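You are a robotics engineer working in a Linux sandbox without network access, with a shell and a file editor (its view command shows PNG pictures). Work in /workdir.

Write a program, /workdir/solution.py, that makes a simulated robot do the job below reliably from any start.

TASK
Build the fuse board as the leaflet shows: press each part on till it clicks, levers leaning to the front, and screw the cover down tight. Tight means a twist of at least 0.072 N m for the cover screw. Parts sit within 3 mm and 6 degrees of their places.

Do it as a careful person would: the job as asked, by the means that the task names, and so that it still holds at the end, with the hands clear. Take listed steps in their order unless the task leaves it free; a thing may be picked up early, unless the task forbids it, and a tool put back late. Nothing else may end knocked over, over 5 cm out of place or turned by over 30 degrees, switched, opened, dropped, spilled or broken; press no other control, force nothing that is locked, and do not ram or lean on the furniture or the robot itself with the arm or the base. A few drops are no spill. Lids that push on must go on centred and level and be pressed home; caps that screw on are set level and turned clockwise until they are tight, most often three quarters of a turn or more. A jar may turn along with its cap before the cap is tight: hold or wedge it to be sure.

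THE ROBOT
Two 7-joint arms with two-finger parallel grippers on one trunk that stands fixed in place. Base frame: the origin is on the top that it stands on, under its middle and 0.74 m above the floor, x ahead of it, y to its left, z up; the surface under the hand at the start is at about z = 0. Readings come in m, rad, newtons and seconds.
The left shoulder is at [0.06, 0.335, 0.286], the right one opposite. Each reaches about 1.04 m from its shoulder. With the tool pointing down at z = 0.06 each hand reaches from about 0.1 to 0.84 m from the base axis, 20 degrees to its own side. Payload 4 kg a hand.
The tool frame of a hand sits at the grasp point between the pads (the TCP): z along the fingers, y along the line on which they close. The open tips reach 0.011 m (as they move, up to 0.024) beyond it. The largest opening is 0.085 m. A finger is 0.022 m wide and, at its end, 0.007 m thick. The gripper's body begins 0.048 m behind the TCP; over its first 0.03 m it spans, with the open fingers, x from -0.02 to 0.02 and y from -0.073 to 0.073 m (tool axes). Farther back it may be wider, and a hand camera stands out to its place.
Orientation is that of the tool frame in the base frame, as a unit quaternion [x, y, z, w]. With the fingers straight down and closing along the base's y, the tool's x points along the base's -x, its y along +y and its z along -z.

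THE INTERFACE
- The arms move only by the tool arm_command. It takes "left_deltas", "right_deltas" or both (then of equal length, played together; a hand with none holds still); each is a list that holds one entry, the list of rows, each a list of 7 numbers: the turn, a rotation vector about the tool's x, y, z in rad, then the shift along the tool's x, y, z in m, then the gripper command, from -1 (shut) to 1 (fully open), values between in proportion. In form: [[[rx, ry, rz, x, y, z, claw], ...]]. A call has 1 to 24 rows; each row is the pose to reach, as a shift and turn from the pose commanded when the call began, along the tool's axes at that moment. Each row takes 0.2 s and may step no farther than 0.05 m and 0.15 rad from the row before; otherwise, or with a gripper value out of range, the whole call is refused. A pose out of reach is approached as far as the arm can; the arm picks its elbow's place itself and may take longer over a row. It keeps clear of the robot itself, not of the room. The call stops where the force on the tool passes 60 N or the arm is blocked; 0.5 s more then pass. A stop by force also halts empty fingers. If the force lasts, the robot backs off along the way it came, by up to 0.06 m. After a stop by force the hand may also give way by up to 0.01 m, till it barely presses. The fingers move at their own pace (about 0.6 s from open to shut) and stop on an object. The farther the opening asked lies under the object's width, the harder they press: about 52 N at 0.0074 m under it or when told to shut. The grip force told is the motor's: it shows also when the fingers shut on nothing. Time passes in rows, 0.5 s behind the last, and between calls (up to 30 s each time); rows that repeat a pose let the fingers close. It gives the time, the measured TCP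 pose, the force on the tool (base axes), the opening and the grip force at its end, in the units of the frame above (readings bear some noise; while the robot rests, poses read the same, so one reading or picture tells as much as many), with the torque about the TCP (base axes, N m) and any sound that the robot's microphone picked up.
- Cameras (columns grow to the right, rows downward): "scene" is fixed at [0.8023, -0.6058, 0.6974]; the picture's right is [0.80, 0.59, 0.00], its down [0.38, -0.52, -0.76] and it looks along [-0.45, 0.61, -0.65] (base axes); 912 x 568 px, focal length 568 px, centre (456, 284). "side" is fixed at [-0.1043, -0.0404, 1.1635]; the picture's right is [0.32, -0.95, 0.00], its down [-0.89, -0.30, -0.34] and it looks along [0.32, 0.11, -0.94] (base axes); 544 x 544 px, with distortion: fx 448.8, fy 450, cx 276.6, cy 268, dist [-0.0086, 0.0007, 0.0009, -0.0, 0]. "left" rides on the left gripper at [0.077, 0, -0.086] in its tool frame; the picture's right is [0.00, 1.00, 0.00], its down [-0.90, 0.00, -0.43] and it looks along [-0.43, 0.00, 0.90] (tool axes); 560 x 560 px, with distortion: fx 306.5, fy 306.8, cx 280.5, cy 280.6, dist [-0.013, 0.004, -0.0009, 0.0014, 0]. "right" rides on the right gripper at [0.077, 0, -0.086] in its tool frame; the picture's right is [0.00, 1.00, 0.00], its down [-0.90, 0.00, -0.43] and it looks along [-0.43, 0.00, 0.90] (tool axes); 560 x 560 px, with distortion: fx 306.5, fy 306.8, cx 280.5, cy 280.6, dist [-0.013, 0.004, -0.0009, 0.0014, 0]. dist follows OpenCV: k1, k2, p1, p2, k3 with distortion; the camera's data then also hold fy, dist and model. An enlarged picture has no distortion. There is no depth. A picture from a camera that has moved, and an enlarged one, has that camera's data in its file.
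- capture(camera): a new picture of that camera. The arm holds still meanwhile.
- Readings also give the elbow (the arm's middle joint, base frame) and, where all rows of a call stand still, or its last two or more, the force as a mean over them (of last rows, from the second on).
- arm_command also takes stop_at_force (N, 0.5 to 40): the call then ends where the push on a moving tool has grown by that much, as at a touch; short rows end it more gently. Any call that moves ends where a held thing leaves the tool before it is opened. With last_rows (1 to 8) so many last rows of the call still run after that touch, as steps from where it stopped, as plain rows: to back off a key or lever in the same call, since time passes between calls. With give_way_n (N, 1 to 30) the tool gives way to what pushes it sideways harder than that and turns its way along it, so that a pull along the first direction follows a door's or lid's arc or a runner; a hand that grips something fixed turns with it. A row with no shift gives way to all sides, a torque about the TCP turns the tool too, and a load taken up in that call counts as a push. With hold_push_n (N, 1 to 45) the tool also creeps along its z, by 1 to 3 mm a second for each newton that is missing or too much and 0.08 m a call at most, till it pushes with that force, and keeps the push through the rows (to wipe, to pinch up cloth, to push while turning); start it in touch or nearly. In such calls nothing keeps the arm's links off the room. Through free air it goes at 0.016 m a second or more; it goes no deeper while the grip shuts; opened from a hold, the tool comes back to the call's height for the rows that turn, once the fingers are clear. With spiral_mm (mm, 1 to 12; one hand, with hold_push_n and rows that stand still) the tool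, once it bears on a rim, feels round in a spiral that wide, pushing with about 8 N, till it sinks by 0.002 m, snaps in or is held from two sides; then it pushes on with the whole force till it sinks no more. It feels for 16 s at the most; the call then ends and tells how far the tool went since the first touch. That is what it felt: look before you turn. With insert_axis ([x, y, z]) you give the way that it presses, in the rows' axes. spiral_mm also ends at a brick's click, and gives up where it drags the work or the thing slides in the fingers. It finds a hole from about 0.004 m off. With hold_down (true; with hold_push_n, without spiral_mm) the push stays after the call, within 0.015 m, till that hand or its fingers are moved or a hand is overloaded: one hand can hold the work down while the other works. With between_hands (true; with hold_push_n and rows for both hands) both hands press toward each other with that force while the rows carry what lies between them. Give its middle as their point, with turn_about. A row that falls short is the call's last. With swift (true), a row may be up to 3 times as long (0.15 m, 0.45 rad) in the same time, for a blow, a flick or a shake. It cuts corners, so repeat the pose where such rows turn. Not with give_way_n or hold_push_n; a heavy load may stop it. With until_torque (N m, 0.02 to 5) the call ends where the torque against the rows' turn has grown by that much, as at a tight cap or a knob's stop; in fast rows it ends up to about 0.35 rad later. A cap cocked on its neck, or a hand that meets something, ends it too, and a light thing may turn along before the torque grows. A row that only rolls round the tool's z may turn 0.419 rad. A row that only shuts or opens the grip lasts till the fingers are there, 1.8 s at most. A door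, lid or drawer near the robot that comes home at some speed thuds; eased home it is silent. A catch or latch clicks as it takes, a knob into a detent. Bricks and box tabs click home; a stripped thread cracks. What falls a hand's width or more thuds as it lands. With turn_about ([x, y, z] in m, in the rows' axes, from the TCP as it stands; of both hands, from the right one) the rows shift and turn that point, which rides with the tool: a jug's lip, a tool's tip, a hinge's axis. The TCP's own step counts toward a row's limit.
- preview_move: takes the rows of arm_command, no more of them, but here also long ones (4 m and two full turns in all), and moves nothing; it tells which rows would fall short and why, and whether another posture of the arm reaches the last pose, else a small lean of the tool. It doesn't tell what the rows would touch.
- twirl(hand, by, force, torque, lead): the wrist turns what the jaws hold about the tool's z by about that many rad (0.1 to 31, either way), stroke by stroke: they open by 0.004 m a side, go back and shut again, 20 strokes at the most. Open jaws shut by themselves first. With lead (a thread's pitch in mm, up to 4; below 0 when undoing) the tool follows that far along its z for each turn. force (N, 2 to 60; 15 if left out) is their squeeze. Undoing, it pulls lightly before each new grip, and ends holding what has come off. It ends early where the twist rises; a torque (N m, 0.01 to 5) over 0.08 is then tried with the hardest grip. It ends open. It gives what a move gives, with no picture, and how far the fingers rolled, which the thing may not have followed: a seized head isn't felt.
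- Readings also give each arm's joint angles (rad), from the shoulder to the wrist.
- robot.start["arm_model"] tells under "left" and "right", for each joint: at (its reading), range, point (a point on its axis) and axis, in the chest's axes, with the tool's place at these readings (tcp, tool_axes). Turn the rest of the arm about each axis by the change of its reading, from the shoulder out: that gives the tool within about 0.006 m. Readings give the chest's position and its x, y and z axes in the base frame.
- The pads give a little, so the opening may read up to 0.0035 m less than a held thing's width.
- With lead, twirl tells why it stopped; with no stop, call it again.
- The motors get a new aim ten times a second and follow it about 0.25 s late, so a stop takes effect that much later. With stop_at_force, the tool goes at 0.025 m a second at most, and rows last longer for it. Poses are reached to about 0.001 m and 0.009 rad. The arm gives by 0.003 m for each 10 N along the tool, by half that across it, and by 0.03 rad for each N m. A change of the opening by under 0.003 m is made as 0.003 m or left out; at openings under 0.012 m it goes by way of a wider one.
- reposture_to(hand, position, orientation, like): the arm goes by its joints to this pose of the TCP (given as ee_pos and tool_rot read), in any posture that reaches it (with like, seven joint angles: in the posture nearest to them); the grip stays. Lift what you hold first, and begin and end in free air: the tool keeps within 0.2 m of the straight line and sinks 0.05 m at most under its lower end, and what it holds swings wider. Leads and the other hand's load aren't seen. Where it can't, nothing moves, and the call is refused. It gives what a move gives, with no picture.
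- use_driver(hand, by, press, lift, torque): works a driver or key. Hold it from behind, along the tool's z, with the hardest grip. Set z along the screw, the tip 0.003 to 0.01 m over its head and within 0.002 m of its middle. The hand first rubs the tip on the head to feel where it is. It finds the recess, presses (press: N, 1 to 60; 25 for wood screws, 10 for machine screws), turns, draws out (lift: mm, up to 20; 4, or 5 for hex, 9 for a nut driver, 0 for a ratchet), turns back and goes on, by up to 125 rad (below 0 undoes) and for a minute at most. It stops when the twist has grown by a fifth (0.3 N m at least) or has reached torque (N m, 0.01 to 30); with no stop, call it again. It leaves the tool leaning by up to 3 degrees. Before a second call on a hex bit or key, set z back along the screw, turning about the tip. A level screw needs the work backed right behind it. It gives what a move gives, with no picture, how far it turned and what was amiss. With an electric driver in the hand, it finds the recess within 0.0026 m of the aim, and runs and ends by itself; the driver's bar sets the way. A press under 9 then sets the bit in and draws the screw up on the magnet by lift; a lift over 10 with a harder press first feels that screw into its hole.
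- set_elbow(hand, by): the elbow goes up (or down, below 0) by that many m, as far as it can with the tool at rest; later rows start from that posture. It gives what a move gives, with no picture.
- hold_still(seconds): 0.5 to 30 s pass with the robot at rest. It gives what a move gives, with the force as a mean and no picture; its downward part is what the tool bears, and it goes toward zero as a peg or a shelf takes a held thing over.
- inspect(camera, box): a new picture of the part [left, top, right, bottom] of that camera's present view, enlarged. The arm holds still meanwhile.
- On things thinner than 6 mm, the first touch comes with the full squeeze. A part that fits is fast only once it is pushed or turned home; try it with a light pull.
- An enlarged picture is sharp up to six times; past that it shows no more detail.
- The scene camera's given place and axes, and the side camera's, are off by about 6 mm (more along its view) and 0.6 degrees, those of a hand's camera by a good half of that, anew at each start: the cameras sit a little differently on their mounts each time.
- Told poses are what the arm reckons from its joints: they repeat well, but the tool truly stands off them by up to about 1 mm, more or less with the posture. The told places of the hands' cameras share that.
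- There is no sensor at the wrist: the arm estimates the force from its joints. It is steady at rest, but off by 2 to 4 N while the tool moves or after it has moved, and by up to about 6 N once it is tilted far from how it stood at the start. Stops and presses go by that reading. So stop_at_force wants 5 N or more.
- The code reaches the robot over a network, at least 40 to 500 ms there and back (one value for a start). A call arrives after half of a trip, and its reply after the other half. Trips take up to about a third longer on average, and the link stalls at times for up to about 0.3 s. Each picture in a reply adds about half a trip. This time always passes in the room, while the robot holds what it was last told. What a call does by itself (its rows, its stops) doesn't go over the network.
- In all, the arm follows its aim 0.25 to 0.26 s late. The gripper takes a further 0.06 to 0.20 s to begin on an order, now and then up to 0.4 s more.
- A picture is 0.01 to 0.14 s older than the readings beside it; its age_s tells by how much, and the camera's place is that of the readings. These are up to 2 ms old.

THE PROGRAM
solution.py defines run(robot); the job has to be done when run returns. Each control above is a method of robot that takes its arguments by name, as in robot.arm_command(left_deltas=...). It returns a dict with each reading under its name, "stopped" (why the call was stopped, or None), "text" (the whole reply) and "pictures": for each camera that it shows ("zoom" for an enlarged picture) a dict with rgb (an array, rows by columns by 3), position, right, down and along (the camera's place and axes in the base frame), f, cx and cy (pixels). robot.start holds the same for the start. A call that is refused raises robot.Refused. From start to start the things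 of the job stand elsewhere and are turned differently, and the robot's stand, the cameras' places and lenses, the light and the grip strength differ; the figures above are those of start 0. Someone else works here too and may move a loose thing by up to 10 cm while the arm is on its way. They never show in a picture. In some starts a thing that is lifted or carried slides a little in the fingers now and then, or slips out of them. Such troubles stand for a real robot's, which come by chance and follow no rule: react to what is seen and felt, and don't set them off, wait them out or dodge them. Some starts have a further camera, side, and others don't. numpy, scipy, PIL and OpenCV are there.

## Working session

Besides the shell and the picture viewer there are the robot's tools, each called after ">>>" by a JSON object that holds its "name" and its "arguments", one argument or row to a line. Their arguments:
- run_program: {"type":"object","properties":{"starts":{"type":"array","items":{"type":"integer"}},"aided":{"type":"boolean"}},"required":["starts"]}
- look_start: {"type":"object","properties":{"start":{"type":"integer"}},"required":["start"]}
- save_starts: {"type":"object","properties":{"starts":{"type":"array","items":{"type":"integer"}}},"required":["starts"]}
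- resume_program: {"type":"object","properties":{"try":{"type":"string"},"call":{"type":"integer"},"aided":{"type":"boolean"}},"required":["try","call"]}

Start 0 reads:
time_s: 0.0
left_ee_pos: [0.4309, 0.1596, 0.349]
left_tool_rot: [0.002, 1.0, 0.001, 0.001]
left_ft_force: [0.0, 0.0, 0.0]
left_wrist_torque: [0.0, 0.0, 0.0]
left_opening: 0.0851
left_gripper_force: 0.1
left_joint angles: [-0.059, 0.295, -0.674, 1.442, 0.187, 1.468, 2.534]
left_elbow: [0.178, 0.3442, 0.69]
right_ee_pos: [0.4074, -0.2133, 0.3695]
right_tool_rot: [0.0, 1.0, 0.0, 0.001]
right_ft_force: [0.0, 0.0, 0.0]
right_wrist_torque: [0.0, 0.0, 0.0]
right_opening: 0.0851
right_gripper_force: 0.1
right_joint angles: [-0.607, 0.346, -1.297, 1.496, 0.333, 1.548, 2.461]
right_elbow: [0.167, -0.4161, 0.6837]
chest position: [-0.0, -0.0001, 0.2857]
chest axes: [[1.0, 0.0004, 0.0], [-0.0004, 1.0, 0.0], [0.0, 0.0, 1.0]]
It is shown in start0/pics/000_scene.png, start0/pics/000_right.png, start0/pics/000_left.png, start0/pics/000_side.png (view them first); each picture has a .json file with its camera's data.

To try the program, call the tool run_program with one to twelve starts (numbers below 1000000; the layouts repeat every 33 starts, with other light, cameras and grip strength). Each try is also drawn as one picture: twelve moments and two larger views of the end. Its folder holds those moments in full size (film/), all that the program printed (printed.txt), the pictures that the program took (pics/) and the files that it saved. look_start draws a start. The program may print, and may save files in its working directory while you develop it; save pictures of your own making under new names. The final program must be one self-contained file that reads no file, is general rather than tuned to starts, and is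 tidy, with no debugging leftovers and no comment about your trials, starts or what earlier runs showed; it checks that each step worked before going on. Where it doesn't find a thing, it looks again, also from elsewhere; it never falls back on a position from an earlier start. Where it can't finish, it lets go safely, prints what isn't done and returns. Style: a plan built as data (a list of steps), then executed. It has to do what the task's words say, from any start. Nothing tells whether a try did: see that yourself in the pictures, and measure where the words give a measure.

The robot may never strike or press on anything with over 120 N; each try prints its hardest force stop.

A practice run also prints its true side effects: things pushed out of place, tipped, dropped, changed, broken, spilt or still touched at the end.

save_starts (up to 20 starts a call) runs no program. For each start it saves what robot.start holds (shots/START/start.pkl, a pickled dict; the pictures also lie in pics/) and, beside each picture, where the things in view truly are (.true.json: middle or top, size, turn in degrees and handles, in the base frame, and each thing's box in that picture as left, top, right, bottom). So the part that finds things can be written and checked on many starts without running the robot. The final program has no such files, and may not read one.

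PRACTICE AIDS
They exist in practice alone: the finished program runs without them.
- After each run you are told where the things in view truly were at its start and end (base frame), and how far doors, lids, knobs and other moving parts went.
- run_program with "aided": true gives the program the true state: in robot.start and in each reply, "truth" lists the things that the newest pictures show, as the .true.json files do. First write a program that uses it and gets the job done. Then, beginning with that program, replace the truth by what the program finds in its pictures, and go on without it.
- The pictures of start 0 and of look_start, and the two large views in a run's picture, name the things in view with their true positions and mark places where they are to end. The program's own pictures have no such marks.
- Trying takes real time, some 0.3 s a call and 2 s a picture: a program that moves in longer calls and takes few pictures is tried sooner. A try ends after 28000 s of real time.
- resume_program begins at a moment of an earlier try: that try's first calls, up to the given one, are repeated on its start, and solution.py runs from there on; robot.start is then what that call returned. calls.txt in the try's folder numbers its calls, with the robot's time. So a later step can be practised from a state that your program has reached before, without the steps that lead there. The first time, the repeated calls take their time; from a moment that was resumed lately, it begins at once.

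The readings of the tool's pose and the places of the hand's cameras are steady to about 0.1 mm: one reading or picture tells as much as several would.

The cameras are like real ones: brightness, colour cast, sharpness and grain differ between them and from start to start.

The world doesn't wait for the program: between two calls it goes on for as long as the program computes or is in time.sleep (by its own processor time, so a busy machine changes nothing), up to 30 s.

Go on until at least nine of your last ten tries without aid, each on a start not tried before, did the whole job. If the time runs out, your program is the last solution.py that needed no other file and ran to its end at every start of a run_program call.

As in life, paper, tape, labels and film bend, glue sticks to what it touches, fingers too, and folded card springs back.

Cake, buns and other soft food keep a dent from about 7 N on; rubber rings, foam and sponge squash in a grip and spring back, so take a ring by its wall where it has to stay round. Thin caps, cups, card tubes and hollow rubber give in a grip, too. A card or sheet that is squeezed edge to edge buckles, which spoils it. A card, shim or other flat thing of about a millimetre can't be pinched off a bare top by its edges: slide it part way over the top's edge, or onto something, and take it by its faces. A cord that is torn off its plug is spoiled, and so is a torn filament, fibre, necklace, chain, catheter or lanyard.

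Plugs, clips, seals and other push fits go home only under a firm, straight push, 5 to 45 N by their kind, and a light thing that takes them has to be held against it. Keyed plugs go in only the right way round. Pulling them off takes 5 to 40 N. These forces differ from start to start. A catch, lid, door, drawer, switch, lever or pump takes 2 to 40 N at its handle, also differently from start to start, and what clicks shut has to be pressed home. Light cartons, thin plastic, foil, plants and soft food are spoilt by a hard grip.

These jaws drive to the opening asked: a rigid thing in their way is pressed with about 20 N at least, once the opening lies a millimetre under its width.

```bash
cd /workdir; ls -laR . | head -60; cat start0/pics/*.json; nproc; free -g; python3 -V; pip list 2>/dev/null
```

```text
.:
total 16
drwxr-xr-x  4 agent agent 4096 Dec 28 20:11 .
drwxr-xr-x 22 root  root  4096 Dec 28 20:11 ..
drwxr-xr-x  2 agent agent 4096 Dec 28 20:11 pics
drwxr-xr-x  3 agent agent 4096 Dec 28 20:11 start0

./pics:
total 8
drwxr-xr-x 2 agent agent 4096 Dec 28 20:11 .
drwxr-xr-x 4 agent agent 4096 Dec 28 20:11 ..

./start0:
total 12
drwxr-xr-x 3 agent agent 4096 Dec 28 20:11 .
drwxr-xr-x 4 agent agent 4096 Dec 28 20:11 ..
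drwxr-xr-x 2 agent agent 4096 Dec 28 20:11 pics

./start0/pics:
total 2016
drwxr-xr-x 2 agent agent   4096 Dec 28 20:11 .
drwxr-xr-x 3 agent agent   4096 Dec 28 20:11 ..
-rw-r--r-- 1 agent agent    270 Jan  1  1970 000_left.json
-rw-r--r-- 1 agent agent 439128 Jan  1  1970 000_left.png
-rw-r--r-- 1 agent agent    273 Jan  1  1970 000_right.json
-rw-r--r-- 1 agent agent 470313 Jan  1  1970 000_right.png
-rw-r--r-- 1 agent agent    197 Jan  1  1970 000_scene.json
-rw-r--r-- 1 agent agent 732671 Jan  1  1970 000_scene.png
-rw-r--r-- 1 agent agent    276 Jan  1  1970 000_side.json
-rw-r--r-- 1 agent agent 392847 Jan  1  1970 000_side.png
{"position": [0.354, 0.1604, 0.4344], "right": [0.0054, 1.0, 0.0022], "down": [0.902, -0.0058, 0.4317], "along": [0.4317, -0.0003, -0.902], "f": 306.5, "cx": 280.5, "cy": 280.6, "fy": 306.8, "dist": [-0.013, 0.004, -0.0009, 0.0014, 0], "model": "radial", "age_s": 0.025}{"position": [0.3309, -0.2146, 0.4563], "right": [0.0006, 1.0, 0.0009], "down": [0.9024, -0.0009, 0.4308], "along": [0.4308, 0.0006, -0.9024], "f": 306.5, "cx": 280.5, "cy": 280.6, "fy": 306.8, "dist": [-0.013, 0.004, -0.0009, 0.0014, 0], "model": "radial", "age_s": 0.033}{"position": [0.8023, -0.6058, 0.6974], "right": [0.804, 0.5947, 0.0], "down": [0.3849, -0.5204, -0.7622], "along": [-0.4533, 0.6128, -0.6473], "f": 568.2, "cx": 456.0, "cy": 284.0, "age_s": 0.096}{"position": [-0.1043, -0.0404, 1.1635], "right": [0.3187, -0.9478, 0.0], "down": [-0.8929, -0.3003, -0.3354], "along": [0.3179, 0.1069, -0.9421], "f": 448.8, "cx": 276.6, "cy": 268.0, "fy": 450.0, "dist": [-0.0086, 0.0007, 0.0009, -0.0, 0], "model": "radial", "age_s": 0.105}2
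               total        used        free      shared  buff/cache   available
Mem:               3           0           3           0           0           3
Swap:              0           0           0
Python 3.13.15
```

View /workdir/start0/pics/000_scene.png

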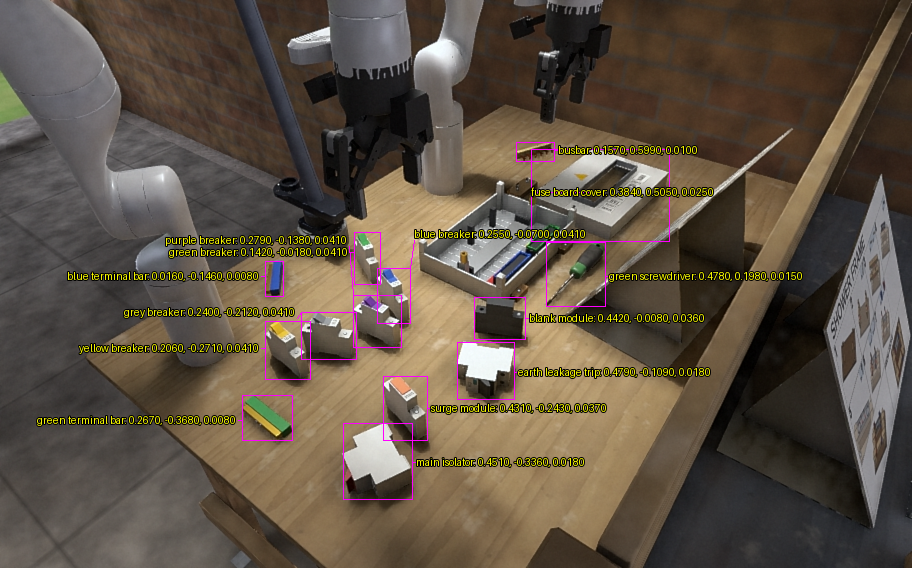

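View /workdir/start0/pics/000_right.png

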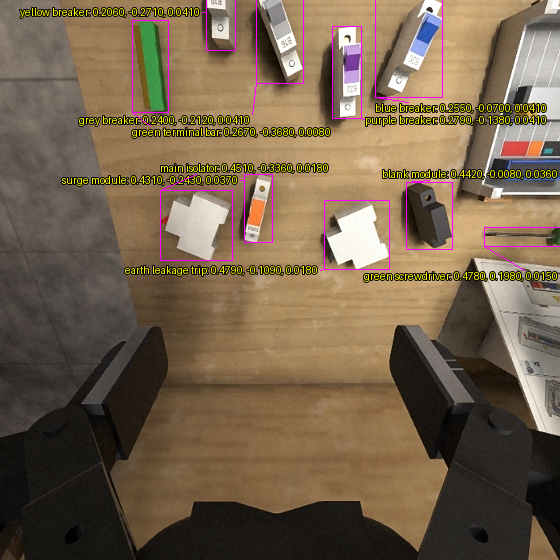

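View /workdir/start0/pics/000_left.png

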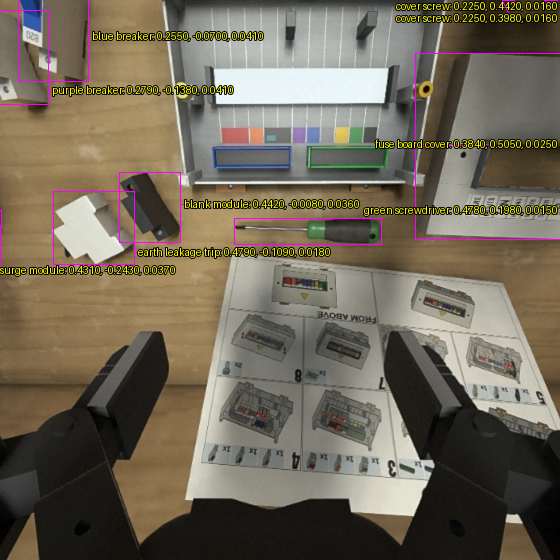

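View /workdir/start0/pics/000_side.png

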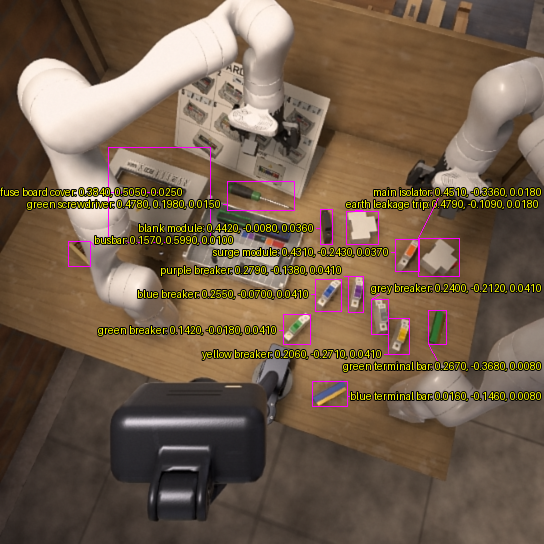

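>>> {"name": "save_starts", "arguments": {
  "starts": [0,1,2,3,4,5,6,7,8,9,10,11,12,13,14,15,16,17,18,19]
}}

```text
shots/0: start.pkl, pics/000_scene.true.json, pics/000_right.true.json, pics/000_left.true.json, pics/000_side.true.json
shots/1: start.pkl, pics/000_scene.true.json, pics/000_right.true.json, pics/000_left.true.json, pics/000_side.true.json
shots/2: start.pkl, pics/000_scene.true.json, pics/000_right.true.json, pics/000_left.true.json, pics/000_side.true.json
shots/3: start.pkl, pics/000_scene.true.json, pics/000_right.true.json, pics/000_left.true.json, pics/000_side.true.json
shots/4: start.pkl, pics/000_scene.true.json, pics/000_right.true.json, pics/000_left.true.json, pics/000_side.true.json
shots/5: start.pkl, pics/000_scene.true.json, pics/000_right.true.json, pics/000_left.true.json, pics/000_side.true.json
shots/6: start.pkl, pics/000_scene.true.json, pics/000_right.true.json, pics/000_left.true.json, pics/000_side.true.json
shots/7: start.pkl, pics/000_scene.true.json, pics/000_right.true.json, pics/000_left.true.json, pics/000_side.true.json
shots/8: start.pkl, pics/000_scene.true.json, pics/000_right.true.json, pics/000_left.true.json, pics/000_side.true.json
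shots/9: start.pkl, pics/000_scene.true.json, pics/000_right.true.json, pics/000_left.true.json, pics/000_side.true.json
shots/10: start.pkl, pics/000_scene.true.json, pics/000_right.true.json, pics/000_left.true.json, pics/000_side.true.json
shots/11: start.pkl, pics/000_scene.true.json, pics/000_right.true.json, pics/000_left.true.json, pics/000_side.true.json
shots/12: start.pkl, pics/000_scene.true.json, pics/000_right.true.json, pics/000_left.true.json, pics/000_side.true.json
shots/13: start.pkl, pics/000_scene.true.json, pics/000_right.true.json, pics/000_left.true.json, pics/000_side.true.json
shots/14: start.pkl, pics/000_scene.true.json, pics/000_right.true.json, pics/000_left.true.json, pics/000_side.true.json
shots/15: start.pkl, pics/000_scene.true.json, pics/000_right.true.json, pics/000_left.true.json, pics/000_side.true.json
shots/16: start.pkl, pics/000_scene.true.json, pics/000_right.true.json, pics/000_left.true.json, pics/000_side.true.json
shots/17: start.pkl, pics/000_scene.true.json, pics/000_right.true.json, pics/000_left.true.json, pics/000_side.true.json
shots/18: start.pkl, pics/000_scene.true.json, pics/000_right.true.json, pics/000_left.true.json, pics/000_side.true.json
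shots/19: start.pkl, pics/000_scene.true.json, pics/000_right.true.json, pics/000_left.true.json, pics/000_side.true.json
```

>>> {"name": "save_starts", "arguments": {
  "starts": [20,21,22,23,24,25,26,27,28,29,30,31,32,33,34,35,36,37,38,39]
}}

```text
shots/20: start.pkl, pics/000_scene.true.json, pics/000_right.true.json, pics/000_left.true.json, pics/000_side.true.json
shots/21: start.pkl, pics/000_scene.true.json, pics/000_right.true.json, pics/000_left.true.json, pics/000_side.true.json
shots/22: start.pkl, pics/000_scene.true.json, pics/000_right.true.json, pics/000_left.true.json, pics/000_side.true.json
shots/23: start.pkl, pics/000_scene.true.json, pics/000_right.true.json, pics/000_left.true.json, pics/000_side.true.json
shots/24: start.pkl, pics/000_scene.true.json, pics/000_right.true.json, pics/000_left.true.json, pics/000_side.true.json
shots/25: start.pkl, pics/000_scene.true.json, pics/000_right.true.json, pics/000_left.true.json, pics/000_side.true.json
shots/26: start.pkl, pics/000_scene.true.json, pics/000_right.true.json, pics/000_left.true.json, pics/000_side.true.json
shots/27: start.pkl, pics/000_scene.true.json, pics/000_right.true.json, pics/000_left.true.json, pics/000_side.true.json
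shots/28: start.pkl, pics/000_scene.true.json, pics/000_right.true.json, pics/000_left.true.json, pics/000_side.true.json
shots/29: start.pkl, pics/000_scene.true.json, pics/000_right.true.json, pics/000_left.true.json, pics/000_side.true.json
shots/30: start.pkl, pics/000_scene.true.json, pics/000_right.true.json, pics/000_left.true.json, pics/000_side.true.json
shots/31: start.pkl, pics/000_scene.true.json, pics/000_right.true.json, pics/000_left.true.json, pics/000_side.true.json
shots/32: start.pkl, pics/000_scene.true.json, pics/000_right.true.json, pics/000_left.true.json, pics/000_side.true.json
shots/33: start.pkl, pics/000_scene.true.json, pics/000_right.true.json, pics/000_left.true.json, pics/000_side.true.json
shots/34: start.pkl, pics/000_scene.true.json, pics/000_right.true.json, pics/000_left.true.json, pics/000_side.true.json
shots/35: start.pkl, pics/000_scene.true.json, pics/000_right.true.json, pics/000_left.true.json, pics/000_side.true.json
shots/36: start.pkl, pics/000_scene.true.json, pics/000_right.true.json, pics/000_left.true.json, pics/000_side.true.json
shots/37: start.pkl, pics/000_scene.true.json, pics/000_right.true.json, pics/000_left.true.json, pics/000_side.true.json
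shots/38: start.pkl, pics/000_scene.true.json, pics/000_right.true.json, pics/000_left.true.json, pics/000_side.true.json
shots/39: start.pkl, pics/000_scene.true.json, pics/000_right.true.json, pics/000_left.true.json, pics/000_side.true.json
```

```bash
cd /workdir; ls -R shots/0; cat shots/0/pics/000_scene.true.json; echo; cat shots/0/pics/000_left.true.json; python3 -c "
import pickle
s=pickle.load(open('shots/0/start.pkl','rb'))
for k,v in s.items():
    if k=='pictures':
        for c,p in v.items(): print(c,{a:(b if a!='rgb' else b.shape) for a,b in p.items()})
    else: print(k,v)
"; python3 -c "
import numpy,scipy,cv2,PIL
print(numpy.__version__,scipy.__version__,cv2.__version__,PIL.__version__)
import pkgutil
print([m.name for m in pkgutil.iter_modules() if 'site-packages' in str(m.module_finder)])
"; which gcc g++ cc clang
```

```text
shots/0:
pics
start.pkl

shots/0/pics:
000_left.json
000_left.png
000_left.true.json
000_right.json
000_right.png
000_right.true.json
000_scene.json
000_scene.png
000_scene.true.json
000_side.json
000_side.png
000_side.true.json
{"time_s": 0.0, "things": [{"name": "fuse board cover", "centre": [0.384, 0.505, 0.025], "size": [0.289, 0.199, 0.05], "yaw": 88.0, "tilt": 0, "foot_top_z": [0.0, 0.05], "box": [531, 149, 669, 241]}, {"name": "blank module", "centre": [0.442, -0.008, 0.036], "size": [0.018, 0.082, 0.072], "yaw": -65.0, "tilt": 0, "foot_top_z": [0.0, 0.072], "box": [474, 297, 525, 339]}, {"name": "green breaker", "centre": [0.142, -0.018, 0.041], "size": [0.018, 0.082, 0.082], "yaw": -115.0, "tilt": 0, "foot_top_z": [0.0, 0.082], "box": [354, 232, 380, 284]}, {"name": "yellow breaker", "centre": [0.206, -0.271, 0.041], "size": [0.018, 0.082, 0.082], "yaw": -95.0, "tilt": 0, "foot_top_z": [0.0, 0.082], "box": [265, 321, 310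, 379]}, {"name": "grey breaker", "centre": [0.24, -0.212, 0.041], "size": [0.018, 0.082, 0.082], "yaw": -66.0, "tilt": 0, "foot_top_z": [0.0, 0.082], "box": [301, 312, 356, 359]}, {"name": "blue breaker", "centre": [0.255, -0.07, 0.041], "size": [0.018, 0.082, 0.082], "yaw": -110.0, "tilt": 0, "foot_top_z": [0.0, 0.082], "box": [377, 268, 410, 323]}, {"name": "purple breaker", "centre": [0.279, -0.138, 0.041], "size": [0.018, 0.082, 0.082], "yaw": -84.0, "tilt": 0, "foot_top_z": [0.0, 0.082], "box": [353, 295, 401, 347]}, {"name": "earth leakage trip", "centre": [0.479, -0.109, 0.018], "size": [0.036, 0.082, 0.082], "yaw": -103.0, "tilt": 90, "foot_top_z": [0.0, 0.036], "box": [457, 342, 514, 399]}, {"name": "surge module", "centre": [0.431, -0.243, 0.037], "size": [0.018, 0.082, 0.075], "yaw": -104.0, "tilt": 0, "foot_top_z": [0.0, 0.075], "box": [383, 376, 427, 440]}, {"name": "main isolator", "centre": [0.451, -0.336, 0.018], "size": [0.036, 0.082, 0.082], "yaw": -152.0, "tilt": 90, "foot_top_z": [0.0, 0.036], "box": [343, 423, 412, 499]}, {"name": "busbar", "centre": [0.157, 0.599, 0.01], "size": [0.108, 0.029, 0.019], "yaw": -113.0, "tilt": 0, "foot_top_z": [0.0, 0.019], "box": [516, 142, 554, 161]}, {"name": "green terminal bar", "centre": [0.267, -0.368, 0.008], "size": [0.088, 0.016, 0.025], "yaw": -2.0, "tilt": 90, "foot_top_z": [0.0, 0.016], "box": [242, 395, 292, 440]}, {"name": "blue terminal bar", "centre": [0.016, -0.146, 0.008], "size": [0.088, 0.016, 0.025], "yaw": -44.0, "tilt": 90, "foot_top_z": [0.0, 0.016], "box": [265, 261, 283, 296]}, {"name": "cover screw", "centre": [0.225, 0.442, 0.016], "size": [0.009, 0.009, 0.02], "yaw": -90.0, "tilt": 0, "foot_top_z": [0.006, 0.026]}, {"name": "cover screw", "centre": [0.225, 0.398, 0.016], "size": [0.009, 0.009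, 0.02], "yaw": -90.0, "tilt": 0, "foot_top_z": [0.006, 0.026]}, {"name": "green screwdriver", "centre": [0.478, 0.198, 0.015], "size": [0.204, 0.034, 0.031], "yaw": -91.0, "tilt": 0, "foot_top_z": [0.0, 0.031], "handles": [[0.479, 0.254, 0.015]], "box": [546, 242, 605, 306]}]}
{"time_s": 0.0, "things": [{"name": "fuse board cover", "centre": [0.384, 0.505, 0.025], "size": [0.289, 0.199, 0.05], "yaw": 88.0, "tilt": 0, "foot_top_z": [0.0, 0.05], "box": [415, 53, 565, 239]}, {"name": "blank module", "centre": [0.442, -0.008, 0.036], "size": [0.018, 0.082, 0.072], "yaw": -65.0, "tilt": 0, "foot_top_z": [0.0, 0.072], "box": [119, 172, 180, 242]}, {"name": "green breaker", "centre": [0.142, -0.018, 0.041], "size": [0.018, 0.082, 0.082], "yaw": -115.0, "tilt": 0, "foot_top_z": [0.0, 0.082]}, {"name": "yellow breaker", "centre": [0.206, -0.271, 0.041], "size": [0.018, 0.082, 0.082], "yaw": -95.0, "tilt": 0, "foot_top_z": [0.0, 0.082]}, {"name": "grey breaker", "centre": [0.24, -0.212, 0.041], "size": [0.018, 0.082, 0.082], "yaw": -66.0, "tilt": 0, "foot_top_z": [0.0, 0.082]}, {"name": "blue breaker", "centre": [0.255, -0.07, 0.041], "size": [0.018, 0.082, 0.082], "yaw": -110.0, "tilt": 0, "foot_top_z": [0.0, 0.082], "box": [18, -3, 88, 81]}, {"name": "purple breaker", "centre": [0.279, -0.138, 0.041], "size": [0.018, 0.082, 0.082], "yaw": -84.0, "tilt": 0, "foot_top_z": [0.0, 0.082], "box": [-2, 10, 48, 104]}, {"name": "earth leakage trip", "centre": [0.479, -0.109, 0.018], "size": [0.036, 0.082, 0.082], "yaw": -103.0, "tilt": 90, "foot_top_z": [0.0, 0.036], "box": [53, 191, 134, 264]}, {"name": "surge module", "centre": [0.431, -0.243, 0.037], "size": [0.018, 0.082, 0.075], "yaw": -104.0, "tilt": 0, "foot_top_z": [0.0, 0.075], "box": [-2, 210, 1, 226]}, {"name": "main isolator",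 "centre": [0.451, -0.336, 0.018], "size": [0.036, 0.082, 0.082], "yaw": -152.0, "tilt": 90, "foot_top_z": [0.0, 0.036]}, {"name": "busbar", "centre": [0.157, 0.599, 0.01], "size": [0.108, 0.029, 0.019], "yaw": -113.0, "tilt": 0, "foot_top_z": [0.0, 0.019]}, {"name": "green terminal bar", "centre": [0.267, -0.368, 0.008], "size": [0.088, 0.016, 0.025], "yaw": -2.0, "tilt": 90, "foot_top_z": [0.0, 0.016]}, {"name": "blue terminal bar", "centre": [0.016, -0.146, 0.008], "size": [0.088, 0.016, 0.025], "yaw": -44.0, "tilt": 90, "foot_top_z": [0.0, 0.016]}, {"name": "cover screw", "centre": [0.225, 0.442, 0.016], "size": [0.009, 0.009, 0.02], "yaw": -90.0, "tilt": 0, "foot_top_z": [0.006, 0.026], "box": [544, -4, 557, 0]}, {"name": "cover screw", "centre": [0.225, 0.398, 0.016], "size": [0.009, 0.009, 0.02], "yaw": -90.0, "tilt": 0, "foot_top_z": [0.006, 0.026], "box": [502, -4, 514, 0]}, {"name": "green screwdriver", "centre": [0.478, 0.198, 0.015], "size": [0.204, 0.034, 0.031], "yaw": -91.0, "tilt": 0, "foot_top_z": [0.0, 0.031], "handles": [[0.479, 0.254, 0.015]], "box": [234, 218, 381, 244]}]}stopped None
text time_s: 0.0
left_ee_pos: [0.4309, 0.1596, 0.349]
left_tool_rot: [0.002, 1.0, 0.001, 0.001]
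left_ft_force: [0.0, 0.0, 0.0]
left_wrist_torque: [0.0, 0.0, 0.0]
left_opening: 0.0851
left_gripper_force: 0.1
left_joint angles: [-0.059, 0.295, -0.674, 1.442, 0.187, 1.468, 2.534]
left_elbow: [0.178, 0.3442, 0.69]
right_ee_pos: [0.4074, -0.2133, 0.3695]
right_tool_rot: [0.0, 1.0, 0.0, 0.001]
right_ft_force: [0.0, 0.0, 0.0]
right_wrist_torque: [0.0, 0.0, 0.0]
right_opening: 0.0851
right_gripper_force: 0.1
right_joint angles: [-0.607, 0.346, -1.297, 1.496, 0.333, 1.548, 2.461]
right_elbow: [0.167, -0.4161, 0.6837]
chest position: [-0.0, -0.0001, 0.2857]
chest axes: [[1.0, 0.0004, 0.0], [-0.0004, 1.0, 0.0], [0.0, 0.0, 1.0]]
time_s 0.0
left_ee_pos [0.4309, 0.1596, 0.349]
left_tool_rot [0.002, 1.0, 0.001, 0.001]
left_ft_force [0.0, 0.0, 0.0]
left_wrist_torque [0.0, 0.0, 0.0]
left_opening 0.0851
left_gripper_force 0.1
left_joint angles [-0.059, 0.295, -0.674, 1.442, 0.187, 1.468, 2.534]
left_elbow [0.178, 0.3442, 0.69]
right_ee_pos [0.4074, -0.2133, 0.3695]
right_tool_rot [0.0, 1.0, 0.0, 0.001]
right_ft_force [0.0, 0.0, 0.0]
right_wrist_torque [0.0, 0.0, 0.0]
right_opening 0.0851
right_gripper_force 0.1
right_joint angles [-0.607, 0.346, -1.297, 1.496, 0.333, 1.548, 2.461]
right_elbow [0.167, -0.4161, 0.6837]
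chest position [-0.0, -0.0001, 0.2857]
chest axes [[1.0, 0.0004, 0.0], [-0.0004, 1.0, 0.0], [0.0, 0.0, 1.0]]
scene {'position': array([ 0.8023, -0.6058,  0.6974]), 'right': array([0.804 , 0.5947, 0.    ]), 'down': array([ 0.3849, -0.5204, -0.7622]), 'along': array([-0.4533,  0.6128, -0.6473]), 'f': 568.2, 'cx': 456.0, 'cy': 284.0, 'age_s': 0.096, 'rgb': (568, 912, 3)}
right {'position': array([ 0.3309, -0.2146,  0.4563]), 'right': array([6.e-04, 1.e+00, 9.e-04]), 'down': array([ 9.024e-01, -9.000e-04,  4.308e-01]), 'along': array([ 4.308e-01,  6.000e-04, -9.024e-01]), 'f': 306.5, 'cx': 280.5, 'cy': 280.6, 'fy': 306.8, 'dist': array([-0.013 ,  0.004 , -0.0009,  0.0014,  0.    ]), 'model': 'radial', 'age_s': 0.033, 'rgb': (560, 560, 3)}
left {'position': array([0.354 , 0.1604, 0.4344]), 'right': array([0.0054, 1.    , 0.0022]), 'down': array([ 0.902 , -0.0058,  0.4317]), 'along': array([ 4.317e-01, -3.000e-04, -9.020e-01]), 'f': 306.5, 'cx': 280.5, 'cy': 280.6, 'fy': 306.8, 'dist': array([-0.013 ,  0.004 , -0.0009,  0.0014,  0.    ]), 'model': 'radial', 'age_s': 0.025, 'rgb': (560, 560, 3)}
side {'position': array([-0.1043, -0.0404,  1.1635]), 'right': array([ 0.3187, -0.9478,  0.    ]), 'down': array([-0.8929, -0.3003, -0.3354]), 'along': array([ 0.3179,  0.1069, -0.9421]), 'f': 448.8, 'cx': 276.6, 'cy': 268.0, 'fy': 450.0, 'dist': array([-0.0086,  0.0007,  0.0009, -0.    ,  0.    ]), 'model': 'radial', 'age_s': 0.105, 'rgb': (544, 544, 3)}
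arm_model {'left': {'at': [-0.05969, 0.29548, -0.6744, 1.44147, 0.18658, 1.46817, 2.53369], 'range': [[-3.05433, 3.05433], [-2.19911, 2.19911], [-3.05433, 3.05433], [0.03491, 2.53073], [-3.05433, 3.05433], [-2.04204, 2.04204], [-3.05433, 3.05433]], 'point': [[0.06, 0.33, -0.1283], [0.0597, 0.3354, 0.0], [0.1204, 0.3454, 0.2013], [0.1781, 0.3438, 0.4037], [0.3443, 0.2195, 0.3836], [0.4304, 0.1588, 0.3728], [0.4306, 0.159, 0.2054]], 'axis': [[0.0, 0.0, -1.0], [-0.0596, 0.9982, 0.0], [0.2906, 0.0174, 0.9567], [0.5497, 0.8153, -0.1818], [0.8141, -0.5716, -0.102], [0.5749, 0.8182, 0.0028], [0.002, 0.0021, -1.0]], 'slides': [False, False, False, False, False, False, False], 'tcp': [0.4309, 0.1593, 0.0633], 'tool_axes': [[-1.0, 0.0046, -0.002], [0.0046, 1.0, 0.0021], [0.002, 0.0021, -1.0]]}, 'right': {'at': [-0.60755, 0.3461, -1.29695, 1.49645, 0.33283, 1.54811, 2.46126], 'range': [[-3.05433, 3.05433], [-2.19911, 2.19911], [-3.05433, 3.05433], [0.03491, 2.53073], [-3.05433, 3.05433], [-2.04204, 2.04204], [-3.05433, 3.05433]], 'point': [[0.06, -0.33, -0.1283], [0.0569, -0.3344, 0.0], [0.1119, -0.3804, 0.1979], [0.1667, -0.4164, 0.3979], [0.3249, -0.2806, 0.3955], [0.4071, -0.2138, 0.3932], [0.4072, -0.2136, 0.2258]], 'axis': [[0.0, 0.0, 1.0], [0.5709, 0.8211, 0.0], [-0.2786, 0.1937, -0.9407], [-0.5892, 0.739, 0.3266], [-0.777, -0.6291, 0.0215], [-0.6292, 0.7772, 0.0], [-0.0009, -0.0008, 1.0]], 'slides': [False, False, False, False, False, False, False], 'tcp': [0.4073, -0.2134, 0.0837], 'tool_axes': [[-1.0, -0.0002, -0.0009], [-0.0002, 1.0, 0.0008], [0.0009, 0.0008, -1.0]]}}
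2.3.5 1.16.1 4.12.0 12.3.0
['OpenGL', 'PIL', 'absl', 'etils', 'fsspec', 'glfw', 'importlib_resources', 'mujoco', 'numpy', 'scipy', 'typing_extensions', 'zipp']which: no gcc in (/usr/local/sbin:/usr/local/bin:/usr/sbin:/usr/bin:/sbin:/bin)
which: no g++ in (/usr/local/sbin:/usr/local/bin:/usr/sbin:/usr/bin:/sbin:/bin)
which: no cc in (/usr/local/sbin:/usr/local/bin:/usr/sbin:/usr/bin:/sbin:/bin)
which: no clang in (/usr/local/sbin:/usr/local/bin:/usr/sbin:/usr/bin:/sbin:/bin)
```

```bash
cd /workdir; mkdir -p tools tmp; cat > tools/mont.py <<'E'
import sys,cv2,numpy as np
def mont(files,out,cols,scale=1.0,labels=None):
    ims=[cv2.imread(f) if isinstance(f,str) else f for f in files]
    ims=[cv2.resize(i,None,fx=scale,fy=scale,interpolation=cv2.INTER_AREA if scale<1 else cv2.INTER_CUBIC) for i in ims]
    h=max(i.shape[0] for i in ims);w=max(i.shape[1] for i in ims)
    rows=(len(ims)+cols-1)//cols
    M=np.zeros((rows*h,cols*w,3),np.uint8)
    for k,i in enumerate(ims):
        r,c=divmod(k,cols);M[r*h:r*h+i.shape[0],c*w:c*w+i.shape[1]]=i
        if labels: cv2.putText(M,str(labels[k]),(c*w+5,r*h+18),0,0.6,(0,255,255),2)
    cv2.imwrite(out,M)
if __name__=='__main__':
    mont(sys.argv[4:],sys.argv[1],int(sys.argv[2]),float(sys.argv[3]),[f.split('/')[-1][:-4] if 'shots' not in f else f.split('/')[1] for f in sys.argv[4:]])
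E
python3 tools/mont.py tmp/a.png 2 1 shots/{1,2,3,4,5,6}/pics/000_scene.png
python3 - <<'E'
import json
for s in range(40):
    t=json.load(open(f'/workdir/shots/{s}/pics/000_scene.true.json'))['things']
    print(s,len(t),[(x['name'],x['tilt']) for x in t if x['tilt']])
E
```

```text
0 16 [('earth leakage trip', 90), ('main isolator', 90), ('green terminal bar', 90), ('blue terminal bar', 90)]
1 16 [('earth leakage trip', 90), ('main isolator', 90), ('green terminal bar', 90), ('blue terminal bar', 90)]
2 15 [('earth leakage trip', 90), ('main isolator', 90), ('green terminal bar', 90), ('blue terminal bar', 90)]
3 15 [('earth leakage trip', 90), ('main isolator', 90), ('green terminal bar', 90), ('blue terminal bar', 90)]
4 15 [('earth leakage trip', 90), ('main isolator', 90), ('green terminal bar', 90), ('blue terminal bar', 90)]
5 16 [('earth leakage trip', 90), ('main isolator', 90), ('green terminal bar', 90), ('blue terminal bar', 90)]
6 16 [('earth leakage trip', 90), ('main isolator', 90), ('green terminal bar', 90), ('blue terminal bar', 90)]
7 16 [('earth leakage trip', 90), ('main isolator', 90), ('green terminal bar', 90), ('blue terminal bar', 90)]
8 16 [('main isolator', 90), ('green terminal bar', 90), ('blue terminal bar', 90)]
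9 16 [('earth leakage trip', 90), ('main isolator', 90), ('green terminal bar', 90), ('blue terminal bar', 90)]
10 16 [('earth leakage trip', 90), ('main isolator', 90), ('green terminal bar', 90), ('blue terminal bar', 90)]
11 16 [('earth leakage trip', 90), ('main isolator', 90), ('green terminal bar', 90), ('blue terminal bar', 90)]
12 16 [('earth leakage trip', 90), ('main isolator', 90), ('green terminal bar', 90), ('blue terminal bar', 90)]
13 16 [('main isolator', 90), ('green terminal bar', 90), ('blue terminal bar', 90)]
14 16 [('earth leakage trip', 90), ('main isolator', 90), ('green terminal bar', 90), ('blue terminal bar', 90)]
15 16 [('earth leakage trip', 90), ('main isolator', 90), ('green terminal bar', 90), ('blue terminal bar', 90)]
16 16 [('main isolator', 90), ('green terminal bar', 90), ('blue terminal bar', 90)]
17 15 [('earth leakage trip', 90), ('main isolator', 90), ('green terminal bar', 90), ('blue terminal bar', 90)]
18 15 [('earth leakage trip', 90), ('main isolator', 90), ('green terminal bar', 90), ('blue terminal bar', 90)]
19 16 [('earth leakage trip', 90), ('main isolator', 90), ('green terminal bar', 90), ('blue terminal bar', 90)]
20 15 [('main isolator', 90), ('green terminal bar', 90), ('blue terminal bar', 90)]
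21 16 [('earth leakage trip', 90), ('main isolator', 90), ('green terminal bar', 90), ('blue terminal bar', 90)]
22 16 [('earth leakage trip', 90), ('main isolator', 90), ('green terminal bar', 90), ('blue terminal bar', 90)]
23 16 [('earth leakage trip', 90), ('main isolator', 90), ('green terminal bar', 90), ('blue terminal bar', 90)]
24 15 [('earth leakage trip', 90), ('main isolator', 90), ('green terminal bar', 90), ('blue terminal bar', 90)]
25 16 [('earth leakage trip', 90), ('main isolator', 90), ('green terminal bar', 90), ('blue terminal bar', 90)]
26 15 [('earth leakage trip', 90), ('main isolator', 90), ('green terminal bar', 90), ('blue terminal bar', 90)]
27 15 [('earth leakage trip', 90), ('main isolator', 90), ('green terminal bar', 90), ('blue terminal bar', 90)]
28 15 [('earth leakage trip', 90), ('main isolator', 90), ('green terminal bar', 90), ('blue terminal bar', 90)]
29 15 [('main isolator', 90), ('green terminal bar', 90), ('blue terminal bar', 90)]
30 16 [('earth leakage trip', 90), ('main isolator', 90), ('green terminal bar', 90), ('blue terminal bar', 90)]
31 16 [('earth leakage trip', 90), ('main isolator', 90), ('green terminal bar', 90), ('blue terminal bar', 90)]
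32 15 [('earth leakage trip', 90), ('main isolator', 90), ('green terminal bar', 90), ('blue terminal bar', 90)]
33 15 [('earth leakage trip', 90), ('main isolator', 90), ('green terminal bar', 90), ('blue terminal bar', 90)]
34 16 [('earth leakage trip', 90), ('main isolator', 90), ('green terminal bar', 90), ('blue terminal bar', 90)]
35 15 [('earth leakage trip', 90), ('main isolator', 90), ('green terminal bar', 90), ('blue terminal bar', 90)]
36 16 [('earth leakage trip', 90), ('main isolator', 90), ('green terminal bar', 90), ('blue terminal bar', 90)]
37 16 [('earth leakage trip', 90), ('main isolator', 90), ('green terminal bar', 90), ('blue terminal bar', 90)]
38 16 [('earth leakage trip', 90), ('main isolator', 90), ('green terminal bar', 90), ('blue terminal bar', 90)]
39 16 [('earth leakage trip', 90), ('main isolator', 90), ('green terminal bar', 90), ('blue terminal bar', 90)]
```

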